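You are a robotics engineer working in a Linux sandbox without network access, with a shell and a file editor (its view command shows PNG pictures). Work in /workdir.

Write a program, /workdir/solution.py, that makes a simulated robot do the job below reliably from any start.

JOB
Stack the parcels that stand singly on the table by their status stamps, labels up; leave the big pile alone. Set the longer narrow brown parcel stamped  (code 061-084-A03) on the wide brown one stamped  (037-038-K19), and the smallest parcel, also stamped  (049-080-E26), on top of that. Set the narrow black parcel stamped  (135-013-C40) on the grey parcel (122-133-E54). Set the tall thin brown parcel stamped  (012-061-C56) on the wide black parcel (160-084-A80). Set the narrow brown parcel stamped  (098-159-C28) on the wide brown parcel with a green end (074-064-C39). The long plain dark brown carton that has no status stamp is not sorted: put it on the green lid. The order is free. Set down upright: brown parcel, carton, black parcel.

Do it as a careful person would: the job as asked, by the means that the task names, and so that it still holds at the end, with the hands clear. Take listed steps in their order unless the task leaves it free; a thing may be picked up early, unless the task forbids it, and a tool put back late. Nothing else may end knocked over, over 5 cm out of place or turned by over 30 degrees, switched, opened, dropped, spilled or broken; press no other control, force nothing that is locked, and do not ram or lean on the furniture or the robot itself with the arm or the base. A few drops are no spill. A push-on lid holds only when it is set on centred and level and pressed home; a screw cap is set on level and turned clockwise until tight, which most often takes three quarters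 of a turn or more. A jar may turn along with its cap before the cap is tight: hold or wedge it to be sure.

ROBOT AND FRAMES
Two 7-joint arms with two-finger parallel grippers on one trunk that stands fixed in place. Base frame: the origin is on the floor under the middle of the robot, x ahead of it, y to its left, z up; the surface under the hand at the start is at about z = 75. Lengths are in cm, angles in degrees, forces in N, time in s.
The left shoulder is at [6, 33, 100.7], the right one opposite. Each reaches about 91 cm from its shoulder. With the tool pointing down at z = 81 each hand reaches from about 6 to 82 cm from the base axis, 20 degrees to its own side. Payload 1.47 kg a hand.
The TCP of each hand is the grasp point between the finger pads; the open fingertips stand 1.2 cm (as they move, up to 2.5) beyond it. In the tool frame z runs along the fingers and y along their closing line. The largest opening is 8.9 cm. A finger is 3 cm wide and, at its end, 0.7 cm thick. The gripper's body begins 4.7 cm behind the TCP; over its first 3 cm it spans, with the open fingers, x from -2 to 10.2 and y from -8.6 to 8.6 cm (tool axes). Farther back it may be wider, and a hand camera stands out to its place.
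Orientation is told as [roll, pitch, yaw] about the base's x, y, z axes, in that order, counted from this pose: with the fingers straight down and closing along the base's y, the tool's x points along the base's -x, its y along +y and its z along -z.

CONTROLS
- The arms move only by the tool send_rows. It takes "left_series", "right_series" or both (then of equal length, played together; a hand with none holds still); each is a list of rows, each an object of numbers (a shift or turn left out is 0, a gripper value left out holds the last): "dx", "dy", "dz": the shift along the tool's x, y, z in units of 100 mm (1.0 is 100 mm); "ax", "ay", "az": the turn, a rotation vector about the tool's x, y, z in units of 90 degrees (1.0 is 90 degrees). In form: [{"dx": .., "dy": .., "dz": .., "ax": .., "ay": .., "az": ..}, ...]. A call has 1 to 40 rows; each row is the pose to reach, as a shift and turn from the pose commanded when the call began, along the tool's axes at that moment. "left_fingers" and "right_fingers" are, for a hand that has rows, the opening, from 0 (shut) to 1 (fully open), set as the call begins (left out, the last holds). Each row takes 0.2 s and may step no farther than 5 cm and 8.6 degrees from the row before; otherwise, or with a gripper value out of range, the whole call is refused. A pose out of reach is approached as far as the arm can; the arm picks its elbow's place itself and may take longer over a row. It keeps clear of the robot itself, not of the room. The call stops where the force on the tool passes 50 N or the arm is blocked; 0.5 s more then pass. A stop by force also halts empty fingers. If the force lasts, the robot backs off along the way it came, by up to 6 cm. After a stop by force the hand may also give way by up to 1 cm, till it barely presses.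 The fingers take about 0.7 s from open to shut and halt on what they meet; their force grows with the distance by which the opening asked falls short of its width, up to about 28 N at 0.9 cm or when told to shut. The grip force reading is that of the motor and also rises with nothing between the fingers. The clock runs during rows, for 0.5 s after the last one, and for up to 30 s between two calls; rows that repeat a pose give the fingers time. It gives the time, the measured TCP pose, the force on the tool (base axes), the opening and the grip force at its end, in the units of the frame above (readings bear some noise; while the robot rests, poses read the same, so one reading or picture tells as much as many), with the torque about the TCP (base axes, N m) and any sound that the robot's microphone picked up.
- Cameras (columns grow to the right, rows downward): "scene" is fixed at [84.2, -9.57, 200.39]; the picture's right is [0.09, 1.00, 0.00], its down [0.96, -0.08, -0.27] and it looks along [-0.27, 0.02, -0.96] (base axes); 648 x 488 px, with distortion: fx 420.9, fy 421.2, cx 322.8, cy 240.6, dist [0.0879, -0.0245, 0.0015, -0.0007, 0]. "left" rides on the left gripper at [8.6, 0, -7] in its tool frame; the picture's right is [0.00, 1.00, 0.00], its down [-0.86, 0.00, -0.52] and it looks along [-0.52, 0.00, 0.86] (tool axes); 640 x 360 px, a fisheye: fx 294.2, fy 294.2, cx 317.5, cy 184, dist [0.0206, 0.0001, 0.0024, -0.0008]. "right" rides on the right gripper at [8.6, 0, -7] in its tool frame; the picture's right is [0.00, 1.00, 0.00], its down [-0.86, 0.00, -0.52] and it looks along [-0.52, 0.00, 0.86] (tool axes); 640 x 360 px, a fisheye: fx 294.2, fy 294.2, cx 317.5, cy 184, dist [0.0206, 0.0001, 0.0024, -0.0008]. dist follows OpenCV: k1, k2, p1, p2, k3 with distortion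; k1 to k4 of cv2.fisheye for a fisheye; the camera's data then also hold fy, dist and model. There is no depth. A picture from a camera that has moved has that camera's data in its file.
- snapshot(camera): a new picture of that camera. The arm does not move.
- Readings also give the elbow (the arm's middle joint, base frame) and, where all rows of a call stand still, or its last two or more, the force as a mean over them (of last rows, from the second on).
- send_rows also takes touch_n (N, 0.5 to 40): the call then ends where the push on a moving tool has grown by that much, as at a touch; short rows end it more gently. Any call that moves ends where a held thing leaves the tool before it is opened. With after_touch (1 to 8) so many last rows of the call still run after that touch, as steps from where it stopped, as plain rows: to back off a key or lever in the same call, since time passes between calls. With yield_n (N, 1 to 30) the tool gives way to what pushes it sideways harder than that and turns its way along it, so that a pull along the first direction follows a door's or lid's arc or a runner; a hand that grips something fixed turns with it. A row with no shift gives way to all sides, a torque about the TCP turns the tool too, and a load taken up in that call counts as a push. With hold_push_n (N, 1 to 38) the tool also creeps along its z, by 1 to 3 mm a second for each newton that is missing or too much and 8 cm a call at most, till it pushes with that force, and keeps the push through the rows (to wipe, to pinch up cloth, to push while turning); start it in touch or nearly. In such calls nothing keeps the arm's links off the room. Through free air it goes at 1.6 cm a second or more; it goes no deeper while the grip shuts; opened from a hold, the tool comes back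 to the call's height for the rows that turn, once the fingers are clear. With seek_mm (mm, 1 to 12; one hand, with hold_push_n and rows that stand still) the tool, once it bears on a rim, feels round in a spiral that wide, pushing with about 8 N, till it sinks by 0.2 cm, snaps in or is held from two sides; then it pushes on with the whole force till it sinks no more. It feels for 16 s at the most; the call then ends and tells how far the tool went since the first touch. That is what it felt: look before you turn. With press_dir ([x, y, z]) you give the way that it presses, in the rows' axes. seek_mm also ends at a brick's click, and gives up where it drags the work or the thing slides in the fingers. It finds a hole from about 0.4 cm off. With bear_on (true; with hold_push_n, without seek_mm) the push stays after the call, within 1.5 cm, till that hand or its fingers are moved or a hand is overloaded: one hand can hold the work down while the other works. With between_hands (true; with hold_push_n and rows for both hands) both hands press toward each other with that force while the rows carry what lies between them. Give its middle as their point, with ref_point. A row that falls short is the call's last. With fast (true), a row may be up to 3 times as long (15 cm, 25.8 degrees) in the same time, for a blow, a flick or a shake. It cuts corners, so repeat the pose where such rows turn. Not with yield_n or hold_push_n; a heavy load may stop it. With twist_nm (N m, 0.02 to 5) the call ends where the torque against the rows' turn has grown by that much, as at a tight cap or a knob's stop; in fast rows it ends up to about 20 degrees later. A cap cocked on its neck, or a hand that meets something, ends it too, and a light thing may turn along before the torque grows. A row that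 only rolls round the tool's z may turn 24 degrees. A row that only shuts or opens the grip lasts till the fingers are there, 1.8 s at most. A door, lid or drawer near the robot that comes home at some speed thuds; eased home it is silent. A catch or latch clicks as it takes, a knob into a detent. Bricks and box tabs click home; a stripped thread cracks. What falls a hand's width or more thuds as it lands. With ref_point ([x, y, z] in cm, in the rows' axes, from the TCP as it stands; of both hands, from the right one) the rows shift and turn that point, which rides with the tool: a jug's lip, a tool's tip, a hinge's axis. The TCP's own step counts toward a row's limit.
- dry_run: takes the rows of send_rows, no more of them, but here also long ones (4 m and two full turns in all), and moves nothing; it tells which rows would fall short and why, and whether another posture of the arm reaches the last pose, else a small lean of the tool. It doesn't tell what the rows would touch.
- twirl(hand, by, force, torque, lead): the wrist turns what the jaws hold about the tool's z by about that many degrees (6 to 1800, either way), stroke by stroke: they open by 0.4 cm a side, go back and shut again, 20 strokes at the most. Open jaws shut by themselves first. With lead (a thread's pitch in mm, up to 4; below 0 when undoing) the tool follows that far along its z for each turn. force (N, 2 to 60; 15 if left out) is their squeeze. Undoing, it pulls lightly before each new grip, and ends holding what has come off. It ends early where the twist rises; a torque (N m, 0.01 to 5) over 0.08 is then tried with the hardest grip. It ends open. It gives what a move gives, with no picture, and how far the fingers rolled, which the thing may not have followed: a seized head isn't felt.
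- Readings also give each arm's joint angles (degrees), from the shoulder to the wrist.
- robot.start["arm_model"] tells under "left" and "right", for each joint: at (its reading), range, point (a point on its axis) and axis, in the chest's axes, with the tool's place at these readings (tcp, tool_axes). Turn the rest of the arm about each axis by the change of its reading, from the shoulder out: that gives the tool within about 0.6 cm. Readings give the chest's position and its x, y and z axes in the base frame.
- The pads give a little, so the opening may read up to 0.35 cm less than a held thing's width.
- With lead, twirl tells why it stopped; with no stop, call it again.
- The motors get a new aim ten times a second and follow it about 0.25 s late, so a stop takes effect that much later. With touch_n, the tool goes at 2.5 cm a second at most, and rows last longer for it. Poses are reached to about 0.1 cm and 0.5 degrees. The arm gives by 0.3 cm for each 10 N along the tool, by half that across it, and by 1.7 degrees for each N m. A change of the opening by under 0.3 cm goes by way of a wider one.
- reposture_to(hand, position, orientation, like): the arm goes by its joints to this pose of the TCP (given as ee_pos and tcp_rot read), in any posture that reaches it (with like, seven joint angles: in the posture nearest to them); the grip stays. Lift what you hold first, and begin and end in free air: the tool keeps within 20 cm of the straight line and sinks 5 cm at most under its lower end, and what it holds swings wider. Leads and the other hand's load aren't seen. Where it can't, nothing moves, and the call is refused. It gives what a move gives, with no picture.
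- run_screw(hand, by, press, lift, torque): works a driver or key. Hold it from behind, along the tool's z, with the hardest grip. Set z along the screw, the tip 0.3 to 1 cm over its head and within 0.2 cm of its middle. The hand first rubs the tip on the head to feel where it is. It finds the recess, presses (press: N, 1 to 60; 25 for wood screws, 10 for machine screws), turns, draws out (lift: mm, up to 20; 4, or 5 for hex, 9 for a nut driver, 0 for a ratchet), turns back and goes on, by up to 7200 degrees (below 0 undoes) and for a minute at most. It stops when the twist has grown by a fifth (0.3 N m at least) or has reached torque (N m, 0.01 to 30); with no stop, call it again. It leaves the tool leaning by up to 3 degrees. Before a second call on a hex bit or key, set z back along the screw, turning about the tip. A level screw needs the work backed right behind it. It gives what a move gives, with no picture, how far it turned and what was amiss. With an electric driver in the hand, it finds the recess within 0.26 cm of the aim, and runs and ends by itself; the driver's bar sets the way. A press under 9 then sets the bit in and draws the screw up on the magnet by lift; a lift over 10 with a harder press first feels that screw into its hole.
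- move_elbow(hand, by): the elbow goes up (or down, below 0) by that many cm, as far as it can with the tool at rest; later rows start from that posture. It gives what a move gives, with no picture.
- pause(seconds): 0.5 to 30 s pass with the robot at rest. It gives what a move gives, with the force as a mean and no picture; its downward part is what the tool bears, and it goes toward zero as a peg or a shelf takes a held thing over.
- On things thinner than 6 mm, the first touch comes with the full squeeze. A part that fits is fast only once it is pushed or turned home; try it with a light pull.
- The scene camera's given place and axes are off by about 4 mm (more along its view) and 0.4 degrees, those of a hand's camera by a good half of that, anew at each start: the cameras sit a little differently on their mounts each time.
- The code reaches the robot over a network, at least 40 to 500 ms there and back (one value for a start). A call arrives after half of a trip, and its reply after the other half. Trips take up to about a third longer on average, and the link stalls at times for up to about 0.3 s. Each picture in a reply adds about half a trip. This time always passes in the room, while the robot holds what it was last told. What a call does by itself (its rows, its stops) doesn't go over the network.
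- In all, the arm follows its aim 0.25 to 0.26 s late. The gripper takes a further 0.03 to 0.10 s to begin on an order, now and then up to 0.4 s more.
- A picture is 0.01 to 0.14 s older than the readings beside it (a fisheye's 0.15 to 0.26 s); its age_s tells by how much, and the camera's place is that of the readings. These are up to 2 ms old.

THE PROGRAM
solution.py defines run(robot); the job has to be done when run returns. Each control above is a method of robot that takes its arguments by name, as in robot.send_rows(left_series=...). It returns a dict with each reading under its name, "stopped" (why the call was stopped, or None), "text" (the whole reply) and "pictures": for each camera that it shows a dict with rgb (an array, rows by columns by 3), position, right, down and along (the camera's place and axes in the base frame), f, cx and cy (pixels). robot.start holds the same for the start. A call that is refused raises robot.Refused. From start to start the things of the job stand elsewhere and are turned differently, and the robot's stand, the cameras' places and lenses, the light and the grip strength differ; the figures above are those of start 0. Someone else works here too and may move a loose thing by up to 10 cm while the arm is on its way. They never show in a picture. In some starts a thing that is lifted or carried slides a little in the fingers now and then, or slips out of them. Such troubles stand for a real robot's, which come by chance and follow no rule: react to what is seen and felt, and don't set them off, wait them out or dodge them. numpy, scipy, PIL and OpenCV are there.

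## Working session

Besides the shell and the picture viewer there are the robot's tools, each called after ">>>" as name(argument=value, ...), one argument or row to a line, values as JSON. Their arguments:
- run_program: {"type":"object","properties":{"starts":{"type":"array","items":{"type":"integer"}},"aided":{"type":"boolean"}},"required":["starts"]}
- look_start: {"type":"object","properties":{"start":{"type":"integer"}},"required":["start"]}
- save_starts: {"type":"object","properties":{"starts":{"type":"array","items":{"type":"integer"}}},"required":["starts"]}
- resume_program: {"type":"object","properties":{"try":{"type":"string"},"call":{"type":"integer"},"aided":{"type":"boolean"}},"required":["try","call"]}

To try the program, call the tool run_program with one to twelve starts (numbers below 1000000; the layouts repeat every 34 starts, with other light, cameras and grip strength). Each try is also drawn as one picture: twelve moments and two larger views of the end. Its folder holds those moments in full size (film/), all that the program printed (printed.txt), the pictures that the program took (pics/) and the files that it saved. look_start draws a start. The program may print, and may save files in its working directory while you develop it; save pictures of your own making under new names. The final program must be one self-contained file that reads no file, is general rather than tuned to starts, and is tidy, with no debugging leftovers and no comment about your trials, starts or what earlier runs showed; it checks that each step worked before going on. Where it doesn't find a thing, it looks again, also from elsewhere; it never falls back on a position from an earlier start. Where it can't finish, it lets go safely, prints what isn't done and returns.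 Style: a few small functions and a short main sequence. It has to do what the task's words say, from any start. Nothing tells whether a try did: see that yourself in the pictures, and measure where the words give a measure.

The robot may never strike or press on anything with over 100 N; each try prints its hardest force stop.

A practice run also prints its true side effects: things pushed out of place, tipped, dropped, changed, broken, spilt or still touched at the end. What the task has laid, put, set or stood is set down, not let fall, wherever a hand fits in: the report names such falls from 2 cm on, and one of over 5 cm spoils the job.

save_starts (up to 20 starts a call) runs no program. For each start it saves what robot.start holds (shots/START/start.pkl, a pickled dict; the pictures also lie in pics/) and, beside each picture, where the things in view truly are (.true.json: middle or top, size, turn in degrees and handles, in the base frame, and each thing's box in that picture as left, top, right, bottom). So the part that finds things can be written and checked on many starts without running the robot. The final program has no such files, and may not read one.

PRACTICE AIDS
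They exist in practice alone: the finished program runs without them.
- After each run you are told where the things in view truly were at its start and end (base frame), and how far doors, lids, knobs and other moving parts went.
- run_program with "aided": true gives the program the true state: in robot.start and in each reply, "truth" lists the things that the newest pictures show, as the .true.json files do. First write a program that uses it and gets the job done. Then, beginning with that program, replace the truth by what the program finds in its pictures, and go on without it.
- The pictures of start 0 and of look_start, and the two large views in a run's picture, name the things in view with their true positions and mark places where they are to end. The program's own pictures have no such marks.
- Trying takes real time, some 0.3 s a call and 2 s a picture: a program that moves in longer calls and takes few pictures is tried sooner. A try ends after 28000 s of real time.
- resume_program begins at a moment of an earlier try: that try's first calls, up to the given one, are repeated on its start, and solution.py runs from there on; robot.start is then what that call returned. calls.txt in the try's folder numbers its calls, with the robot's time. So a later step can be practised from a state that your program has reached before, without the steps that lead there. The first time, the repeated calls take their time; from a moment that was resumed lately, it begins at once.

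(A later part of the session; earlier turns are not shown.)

>>> run_program(
  starts=[252,253,254,255,256,257,258,259,260,261],
  aided=false,
)

```text
start 252: the program ran to its end; ended at 386 s after 146 calls; force stops 0; side effects: none; picture: runs/027_start252/film.png
truly, at the start (base frame, cm): parcel middle [57.8, 3.8, 78.7], turned -150.0 degrees; parcel middle [84.5, 16.0, 79.0], turned -96.0 degrees; parcel middle [32.4, 31.1, 79.0], turned -58.0 degrees; small carton middle [27.9, -38.0, 78.7], turned -179.0 degrees; storage bin lid middle [91.2, -31.3, 75.8], turned -40.0 degrees; parcel middle [34.9, -3.5, 79.5], turned -165.0 degrees; parcel middle [57.1, -16.3, 79.8], turned 9.0 degrees; parcel middle [35.1, 11.6, 82.2], turned -73.0 degrees; parcel middle [62.8, 23.3, 80.0], turned -159.0 degrees; parcel middle [36.4, 50.0, 78.7], turned 88.0 degrees; parcel middle [60.0, 38.7, 79.4], turned 0.0 degrees
truly, at the end (base frame, cm): parcel middle [84.3, 16.1, 86.7], turned 168.0 degrees; parcel middle [84.5, 16.0, 79.0], turned -96.0 degrees; parcel middle [84.1, 16.0, 94.5], turned 167.0 degrees; small carton middle [87.8, -31.2, 80.4], turned -168.0 degrees; storage bin lid middle [91.2, -31.3, 75.8], turned -40.0 degrees; parcel middle [56.8, -16.2, 89.2], turned -172.0 degrees; parcel middle [57.1, -16.3, 79.8], turned 9.0 degrees; parcel middle [63.1, 23.5, 92.2], turned 20.0 degrees; parcel middle [62.8, 23.3, 80.0], turned -159.0 degrees; parcel middle [59.7, 38.7, 87.6], turned 0.0 degrees; parcel middle [60.0, 38.7, 79.4], turned 0.0 degrees
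carton: it is not where it was
A03 on K19: done
E26 on A03: done
carton on lid: done
C28 on C39: done
C40 on E54: done
C56 on A80: done

start 253: the program ran to its end; ended at 390 s after 166 calls; force stops 0; side effects: none; picture: runs/027_start253/film.png
truly, at the start (base frame, cm): parcel middle [58.3, -3.3, 78.7], turned -128.0 degrees; parcel middle [89.4, 15.3, 79.0], turned 131.0 degrees; parcel middle [37.0, 25.8, 79.0], turned 0.0 degrees; small carton middle [45.7, -44.8, 78.7], turned -129.0 degrees; storage bin lid middle [91.3, -19.4, 75.8], turned 101.0 degrees; parcel middle [41.9, -13.6, 79.5], turned 96.0 degrees; parcel middle [55.4, -23.9, 79.8], turned -106.0 degrees; parcel middle [44.5, 12.9, 82.2], turned 85.0 degrees; parcel middle [66.2, 18.5, 80.0], turned -131.0 degrees; parcel middle [41.9, 40.8, 78.7], turned 9.0 degrees; parcel middle [60.0, 37.8, 79.4], turned 0.0 degrees
truly, at the end (base frame, cm): parcel middle [89.6, 15.1, 86.7], turned 157.0 degrees; parcel middle [89.4, 15.3, 79.0], turned 131.0 degrees; parcel middle [89.8, 14.7, 94.5], turned -24.0 degrees; small carton middle [88.3, -19.9, 80.4], turned -169.0 degrees; storage bin lid middle [91.3, -19.4, 75.8], turned 101.0 degrees; parcel middle [55.4, -23.7, 89.2], turned 73.0 degrees; parcel middle [55.4, -23.9, 79.8], turned -106.0 degrees; parcel middle [66.6, 18.7, 92.2], turned -131.0 degrees; parcel middle [66.2, 18.5, 80.0], turned -131.0 degrees; parcel middle [60.5, 37.8, 87.6], turned 0.0 degrees; parcel middle [60.0, 37.8, 79.4], turned 0.0 degrees
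A03: the hand's camera does not show it
A03 on K19: done
E26 on A03: done
carton on lid: done
C28 on C39: done
C40 on E54: done
C56 on A80: done

start 254: the program ran to its end; ended at 289 s after 118 calls; force stops 0; side effects: none; picture: runs/027_start254/film.png
truly, at the start (base frame, cm): parcel middle [49.1, -10.6, 78.7], turned -71.0 degrees; parcel middle [83.6, 4.0, 79.0], turned -119.0 degrees; parcel middle [43.6, 19.1, 79.0], turned -164.0 degrees; small carton middle [33.5, -34.5, 78.7], turned 41.0 degrees; storage bin lid middle [87.4, -23.4, 75.8], turned -90.0 degrees; parcel middle [29.0, -15.9, 79.5], turned -41.0 degrees; parcel middle [53.0, -33.0, 79.8], turned -153.0 degrees; parcel middle [31.4, 1.9, 82.2], turned -90.0 degrees; parcel middle [63.7, 7.4, 80.0], turned -2.0 degrees; parcel middle [40.0, 36.3, 78.7], turned 66.0 degrees; parcel middle [63.5, 27.5, 79.4], turned -138.0 degrees
truly, at the end (base frame, cm): parcel middle [84.0, 3.6, 86.7], turned -21.0 degrees; parcel middle [83.6, 4.0, 79.0], turned -119.0 degrees; parcel middle [84.1, 3.2, 94.5], turned -21.0 degrees; small carton middle [87.8, -23.8, 80.4], turned 180.0 degrees; storage bin lid middle [87.4, -23.4, 75.8], turned -90.0 degrees; parcel middle [53.1, -33.3, 89.2], turned 26.0 degrees; parcel middle [53.0, -33.0, 79.8], turned -153.0 degrees; parcel middle [63.9, 7.1, 92.2], turned -2.0 degrees; parcel middle [63.7, 7.4, 80.0], turned -2.0 degrees; parcel middle [64.2, 27.3, 87.6], turned 42.0 degrees; parcel middle [63.5, 27.5, 79.4], turned -138.0 degrees
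A03 on K19: done
E26 on A03: done
carton on lid: done
C28 on C39: done
C40 on E54: done
C56 on A80: done

start 255: the program ran to its end; ended at 307 s after 126 calls; force stops 0; side effects: none; picture: runs/027_start255/film.png
truly, at the start (base frame, cm): parcel middle [57.0, -18.6, 78.7], turned 0.0 degrees; parcel middle [79.0, -2.6, 79.0], turned -90.0 degrees; parcel middle [34.5, 11.7, 79.0], turned -8.0 degrees; small carton middle [27.8, -39.6, 78.7], turned -53.0 degrees; storage bin lid middle [90.3, -33.6, 75.8], turned 14.0 degrees; parcel middle [27.7, -22.9, 79.5], turned 171.0 degrees; parcel middle [55.9, -45.2, 79.8], turned -171.0 degrees; parcel middle [41.5, -7.0, 82.2], turned 61.0 degrees; parcel middle [60.0, 0.4, 80.0], turned 0.0 degrees; parcel middle [47.6, 25.6, 78.7], turned -119.0 degrees; parcel middle [65.9, 22.6, 79.4], turned 52.0 degrees
truly, at the end (base frame, cm): parcel middle [79.5, -2.4, 86.7], turned 53.0 degrees; parcel middle [79.0, -2.6, 79.0], turned -90.0 degrees; parcel middle [79.6, -2.2, 94.5], turned 54.0 degrees; small carton middle [87.9, -33.7, 80.4], turned 170.0 degrees; storage bin lid middle [90.3, -33.6, 75.8], turned 14.0 degrees; parcel middle [56.5, -45.2, 89.2], turned -171.0 degrees; parcel middle [55.9, -45.2, 79.8], turned -171.0 degrees; parcel middle [60.6, 0.4, 92.2], turned 0.0 degrees; parcel middle [60.0, 0.4, 80.0], turned 0.0 degrees; parcel middle [66.1, 22.7, 87.6], turned -128.0 degrees; parcel middle [65.9, 22.6, 79.4], turned 52.0 degrees
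A03: it is not where it was
A03 on K19: done
E26 on A03: done
carton on lid: done
C28 on C39: done
C40 on E54: done
C56 on A80: done

start 256: the program ran to its end; ended at 314 s after 137 calls; force stops 0; side effects: none; picture: runs/027_start256/film.png
truly, at the start (base frame, cm): parcel middle [61.3, -10.6, 78.7], turned 148.0 degrees; parcel middle [84.3, 1.2, 79.0], turned -106.0 degrees; parcel middle [30.3, 9.9, 79.0], turned 17.0 degrees; small carton middle [36.6, -45.7, 78.7], turned 83.0 degrees; storage bin lid middle [94.1, -36.2, 75.8], turned 103.0 degrees; parcel middle [32.9, -15.0, 79.5], turned 44.0 degrees; parcel middle [60.0, -29.2, 79.8], turned -9.0 degrees; parcel middle [40.4, -1.0, 82.2], turned 0.0 degrees; parcel middle [63.4, 6.0, 80.0], turned 0.0 degrees; parcel middle [45.4, 32.2, 78.7], turned 77.0 degrees; parcel middle [64.0, 24.3, 79.4], turned 176.0 degrees
truly, at the end (base frame, cm): parcel middle [84.7, 1.2, 86.7], turned 158.0 degrees; parcel middle [84.3, 1.2, 79.0], turned -106.0 degrees; parcel middle [85.1, 0.9, 94.5], turned -22.0 degrees; small carton middle [92.0, -36.5, 80.4], turned -167.0 degrees; storage bin lid middle [94.1, -36.2, 75.8], turned 103.0 degrees; parcel middle [60.5, -29.6, 89.2], turned -9.0 degrees; parcel middle [60.0, -29.2, 79.8], turned -9.0 degrees; parcel middle [63.8, 5.8, 92.2], turned 0.0 degrees; parcel middle [63.4, 6.0, 80.0], turned 0.0 degrees; parcel middle [64.5, 24.4, 87.6], turned -4.0 degrees; parcel middle [64.0, 24.3, 79.4], turned 176.0 degrees
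A03 on K19: done
E26 on A03: done
carton on lid: done
C28 on C39: done
C40 on E54: done
C56 on A80: done

start 257: the program ran to its end; ended at 356 s after 138 calls; force stops 0; side effects: none; picture: runs/027_start257/film.png
truly, at the start (base frame, cm): parcel middle [49.8, -9.4, 78.7], turned 108.0 degrees; parcel middle [86.0, 5.2, 79.0], turned 172.0 degrees; parcel middle [36.8, 16.8, 79.0], turned 30.0 degrees; small carton middle [27.1, -32.3, 78.7], turned 103.0 degrees; storage bin lid middle [89.7, -25.3, 75.8], turned -12.0 degrees; parcel middle [32.8, -14.0, 79.5], turned 174.0 degrees; parcel middle [56.8, -30.6, 79.8], turned 147.0 degrees; parcel middle [37.0, 3.6, 82.2], turned 0.0 degrees; parcel middle [60.2, 12.8, 80.0], turned -114.0 degrees; parcel middle [38.8, 40.8, 78.7], turned -129.0 degrees; parcel middle [61.0, 33.1, 79.4], turned 161.0 degrees
truly, at the end (base frame, cm): parcel middle [86.1, 5.0, 86.7], turned -8.0 degrees; parcel middle [86.0, 5.2, 79.0], turned 172.0 degrees; parcel middle [85.9, 4.8, 94.5], turned 172.0 degrees; small carton middle [90.1, -25.1, 80.4], turned 25.0 degrees; storage bin lid middle [89.7, -25.3, 75.8], turned -12.0 degrees; parcel middle [57.1, -30.7, 89.2], turned 146.0 degrees; parcel middle [56.8, -30.6, 79.8], turned 147.0 degrees; parcel middle [60.2, 12.6, 92.2], turned 66.0 degrees; parcel middle [60.2, 12.8, 80.0], turned -114.0 degrees; parcel middle [60.9, 32.6, 87.6], turned 162.0 degrees; parcel middle [61.0, 33.1, 79.4], turned 161.0 degrees
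A03 on K19: done
E26 on A03: done
carton on lid: done
C28 on C39: done
C40 on E54: done
C56 on A80: done

start 258: the program ran to its end; ended at 406 s after 154 calls; force stops 0; side effects: none; picture: runs/027_start258/film.png
truly, at the start (base frame, cm): parcel middle [51.5, -18.0, 78.7], turned -101.0 degrees; parcel middle [79.0, 2.6, 79.0], turned -90.0 degrees; parcel middle [27.5, 16.8, 79.0], turned 4.0 degrees; small carton middle [33.1, -39.3, 78.7], turned -60.0 degrees; storage bin lid middle [90.4, -32.6, 75.8], turned -127.0 degrees; parcel middle [37.1, -20.0, 79.5], turned -39.0 degrees; parcel middle [50.9, -38.9, 79.8], turned -29.0 degrees; parcel middle [42.9, 1.0, 82.2], turned -70.0 degrees; parcel middle [61.3, 5.9, 80.0], turned -109.0 degrees; parcel middle [35.1, 38.2, 78.7], turned 61.0 degrees; parcel middle [59.3, 32.8, 79.4], turned -37.0 degrees
truly, at the end (base frame, cm): parcel middle [79.1, 2.4, 86.7], turned 36.0 degrees; parcel middle [79.0, 2.6, 79.0], turned -90.0 degrees; parcel middle [78.9, 2.1, 94.5], turned -144.0 degrees; small carton middle [88.0, -33.2, 80.4], turned 170.0 degrees; storage bin lid middle [90.4, -32.6, 75.8], turned -127.0 degrees; parcel middle [51.0, -39.5, 89.2], turned -30.0 degrees; parcel middle [50.9, -38.9, 79.8], turned -29.0 degrees; parcel middle [61.2, 5.6, 92.2], turned -109.0 degrees; parcel middle [61.3, 5.9, 80.0], turned -109.0 degrees; parcel middle [59.4, 32.8, 87.6], turned -37.0 degrees; parcel middle [59.3, 32.8, 79.4], turned -37.0 degrees
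A03: it slipped
C28: it slipped
C28: the hand's camera does not show it
A03 on K19: done
E26 on A03: done
carton on lid: done
C28 on C39: done
C40 on E54: done
C56 on A80: done

start 259: the program ran to its end; ended at 370 s after 157 calls; force stops 0; side effects: none; picture: runs/027_start259/film.png
truly, at the start (base frame, cm): parcel middle [56.0, -8.4, 78.7], turned -11.0 degrees; parcel middle [81.6, 0.4, 79.0], turned 37.0 degrees; parcel middle [34.7, 10.3, 79.0], turned 63.0 degrees; small carton middle [29.1, -38.1, 78.7], turned 61.0 degrees; storage bin lid middle [81.4, -39.1, 75.8], turned 9.0 degrees; parcel middle [32.6, -21.4, 79.5], turned 173.0 degrees; parcel middle [50.1, -38.6, 79.8], turned 117.0 degrees; parcel middle [28.0, -5.9, 82.2], turned 27.0 degrees; parcel middle [59.8, 5.8, 80.0], turned -7.0 degrees; parcel middle [30.0, 31.0, 78.7], turned 40.0 degrees; parcel middle [62.3, 23.2, 79.4], turned 163.0 degrees
truly, at the end (base frame, cm): parcel middle [81.8, -0.1, 86.7], turned 38.0 degrees; parcel middle [81.6, 0.4, 79.0], turned 37.0 degrees; parcel middle [82.0, -0.3, 94.5], turned 37.0 degrees; small carton middle [81.6, -39.7, 80.4], turned 135.0 degrees; storage bin lid middle [81.4, -39.1, 75.8], turned 9.0 degrees; parcel middle [50.2, -39.0, 89.2], turned 116.0 degrees; parcel middle [50.1, -38.6, 79.8], turned 117.0 degrees; parcel middle [60.1, 5.4, 92.2], turned -8.0 degrees; parcel middle [59.8, 5.8, 80.0], turned -7.0 degrees; parcel middle [62.8, 22.6, 87.6], turned -17.0 degrees; parcel middle [62.3, 23.2, 79.4], turned 163.0 degrees
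A03 on K19: done
E26 on A03: done
carton on lid: done
C28 on C39: done
C40 on E54: done
C56 on A80: done

start 260: the program ran to its end; ended at 340 s after 153 calls; force stops 0; side effects: none; picture: runs/027_start260/film.png
truly, at the start (base frame, cm): parcel middle [53.9, -22.1, 78.7], turned 7.0 degrees; parcel middle [72.2, -8.1, 79.0], turned 77.0 degrees; parcel middle [41.7, 4.9, 79.0], turned 27.0 degrees; small carton middle [30.8, -49.6, 78.7], turned 94.0 degrees; storage bin lid middle [85.6, -38.7, 75.8], turned -82.0 degrees; parcel middle [32.2, -26.3, 79.5], turned -154.0 degrees; parcel middle [55.1, -49.2, 79.8], turned -33.0 degrees; parcel middle [35.3, -11.2, 82.2], turned 154.0 degrees; parcel middle [58.2, -3.7, 80.0], turned 90.0 degrees; parcel middle [28.3, 24.4, 78.7], turned 158.0 degrees; parcel middle [62.6, 20.5, 79.4], turned -162.0 degrees
truly, at the end (base frame, cm): parcel middle [72.0, -8.2, 86.7], turned 77.0 degrees; parcel middle [72.2, -8.1, 79.0], turned 77.0 degrees; parcel middle [71.5, -8.5, 94.5], turned 77.0 degrees; small carton middle [86.0, -38.6, 80.4], turned 7.0 degrees; storage bin lid middle [85.6, -38.7, 75.8], turned -82.0 degrees; parcel middle [54.9, -49.3, 89.2], turned 147.0 degrees; parcel middle [55.1, -49.2, 79.8], turned -33.0 degrees; parcel middle [58.0, -4.1, 92.2], turned 90.0 degrees; parcel middle [58.2, -3.7, 80.0], turned 90.0 degrees; parcel middle [62.3, 20.0, 87.6], turned -161.0 degrees; parcel middle [62.6, 20.5, 79.4], turned -162.0 degrees
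C28: it slipped
C56: it slipped
A03 on K19: done
E26 on A03: done
carton on lid: done
C28 on C39: done
C40 on E54: done
C56 on A80: done

start 261: the program ran to its end; ended at 415 s after 164 calls; force stops 0; side effects: none; picture: runs/027_start261/film.png
truly, at the start (base frame, cm): parcel middle [57.2, -1.1, 78.7], turned 98.0 degrees; parcel middle [81.9, 10.8, 79.0], turned -82.0 degrees; parcel middle [45.9, 23.8, 79.0], turned 112.0 degrees; small carton middle [37.2, -27.3, 78.7], turned -155.0 degrees; storage bin lid middle [101.3, -15.8, 75.8], turned -82.0 degrees; parcel middle [42.0, -9.3, 79.5], turned 0.0 degrees; parcel middle [61.2, -21.8, 79.8], turned -30.0 degrees; parcel middle [42.0, 6.7, 82.2], turned 0.0 degrees; parcel middle [65.0, 13.7, 80.0], turned 0.0 degrees; parcel middle [41.8, 49.1, 78.7], turned -65.0 degrees; parcel middle [72.8, 38.4, 79.4], turned -145.0 degrees
truly, at the end (base frame, cm): parcel middle [82.5, 10.9, 86.7], turned -56.0 degrees; parcel middle [81.9, 10.8, 79.0], turned -82.0 degrees; parcel middle [81.9, 11.3, 94.5], turned 124.0 degrees; small carton middle [94.9, -16.5, 80.4], turned 8.0 degrees; storage bin lid middle [101.3, -15.8, 75.8], turned -82.0 degrees; parcel middle [61.1, -21.5, 89.2], turned -29.0 degrees; parcel middle [61.2, -21.8, 79.8], turned -30.0 degrees; parcel middle [65.0, 13.6, 92.2], turned 0.0 degrees; parcel middle [65.0, 13.7, 80.0], turned 0.0 degrees; parcel middle [72.8, 38.6, 87.6], turned 36.0 degrees; parcel middle [72.8, 38.4, 79.4], turned -145.0 degrees
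E26: the hand's camera does not show it
A03 on K19: done
E26 on A03: done
carton on lid: done
C28 on C39: done
C40 on E54: done
C56 on A80: done
```

View /workdir/runs/027_start261/film.png

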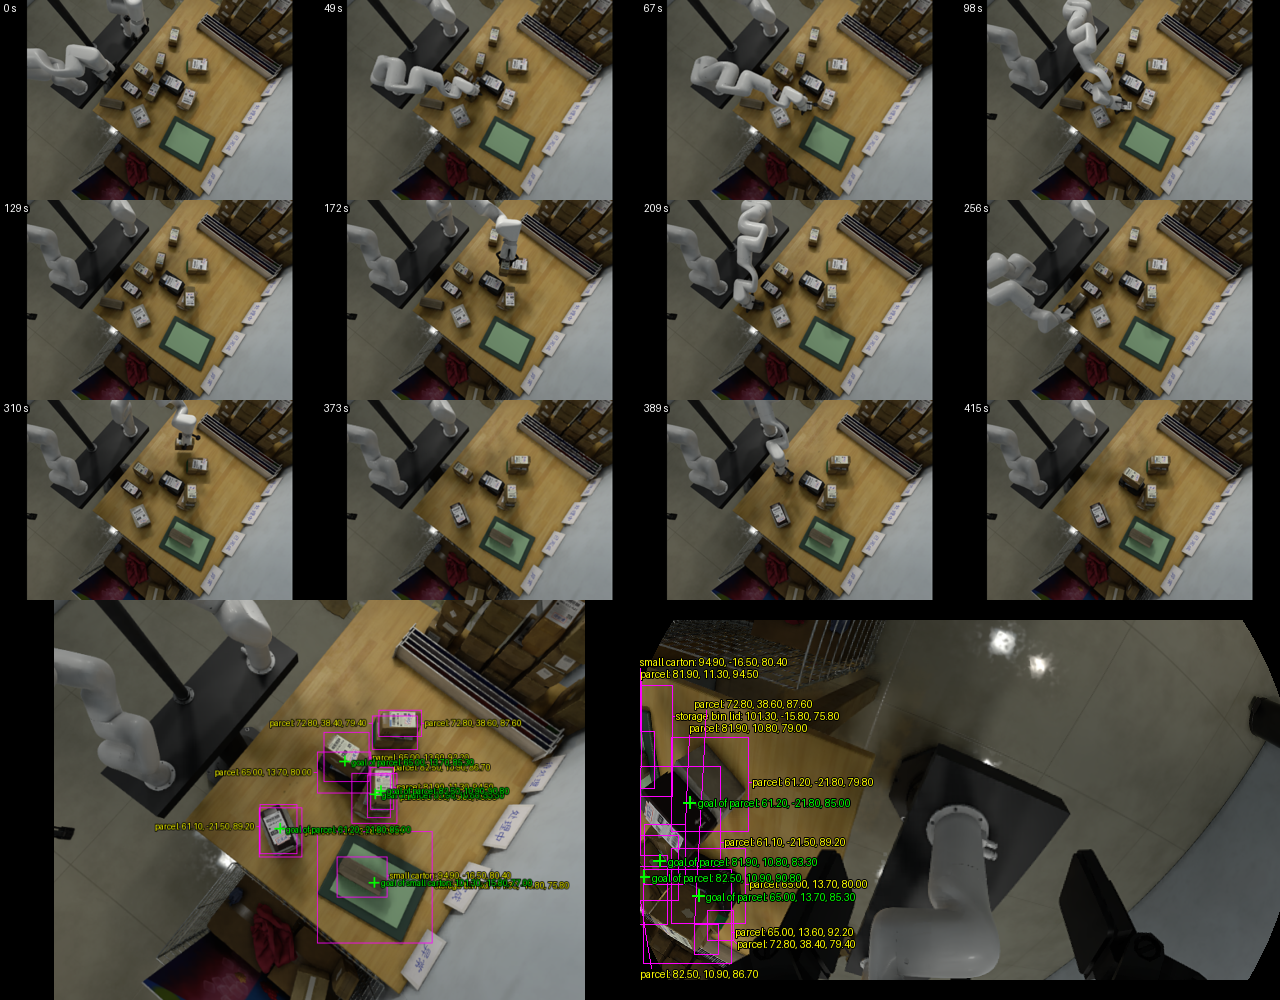

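View /workdir/runs/027_start258/film.png

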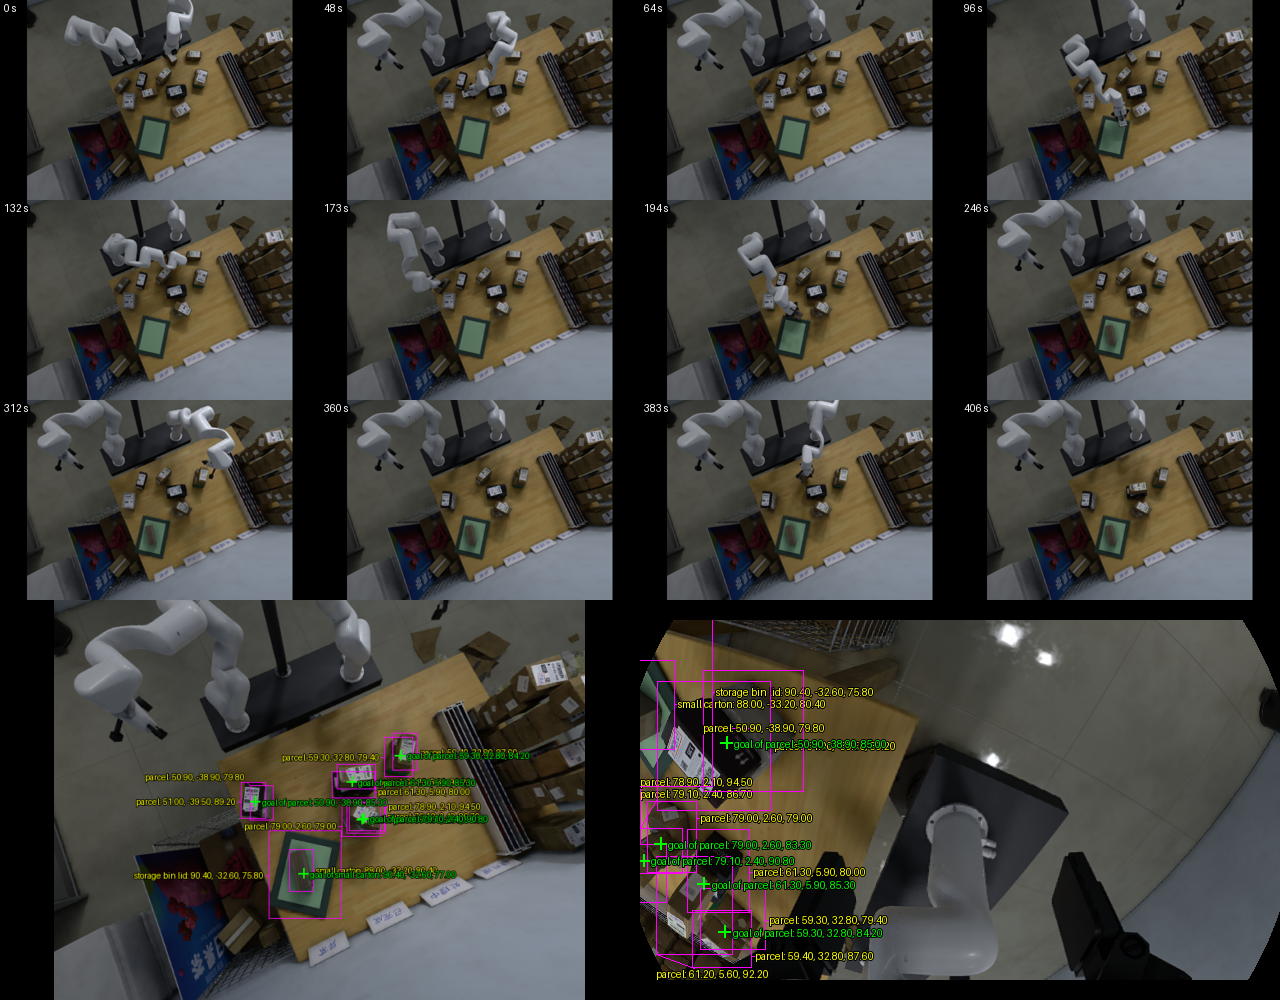

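View /workdir/runs/027_start260/film.png

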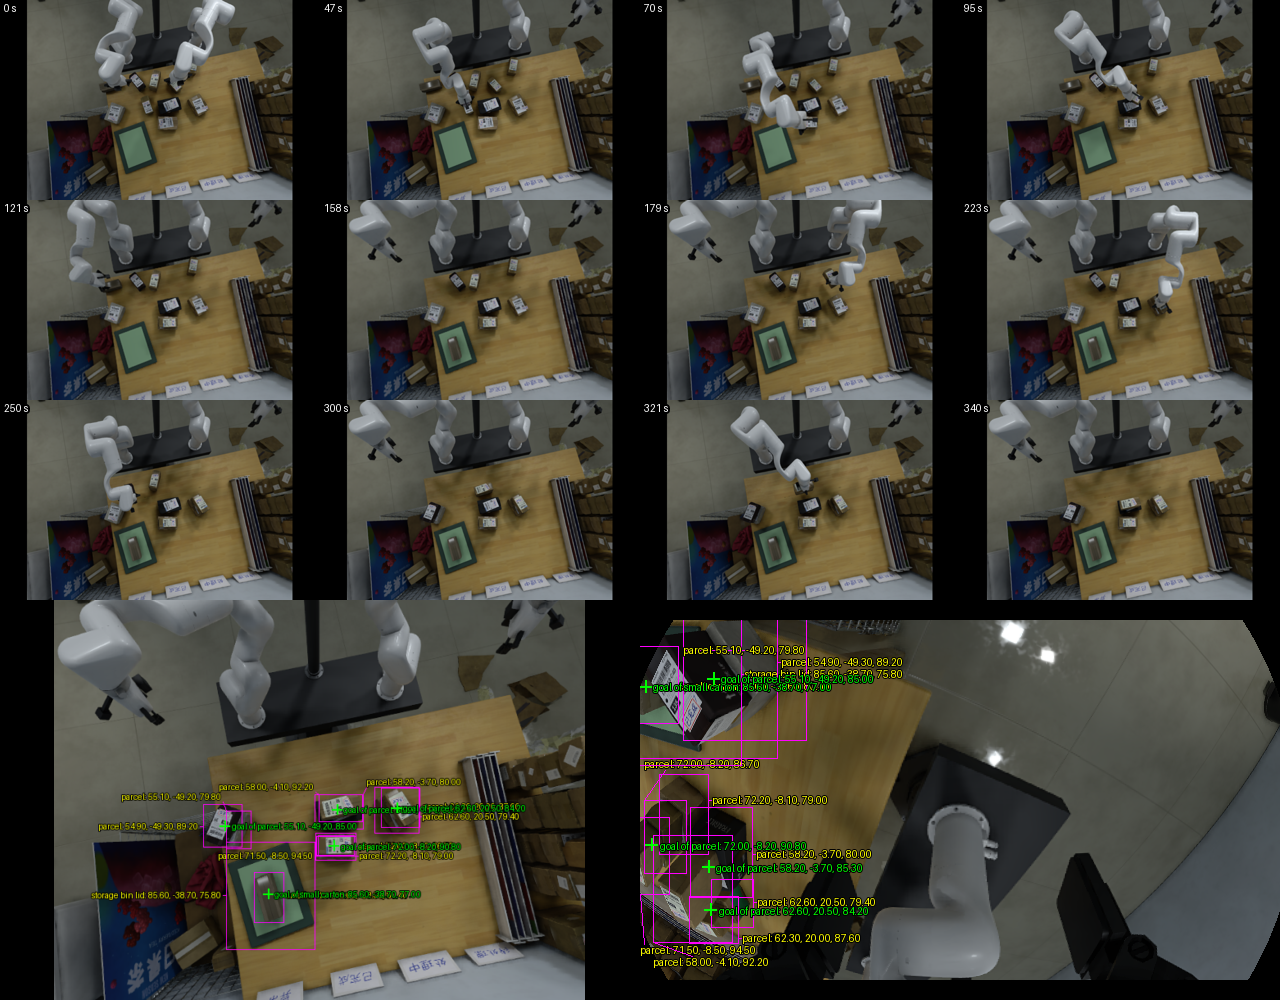

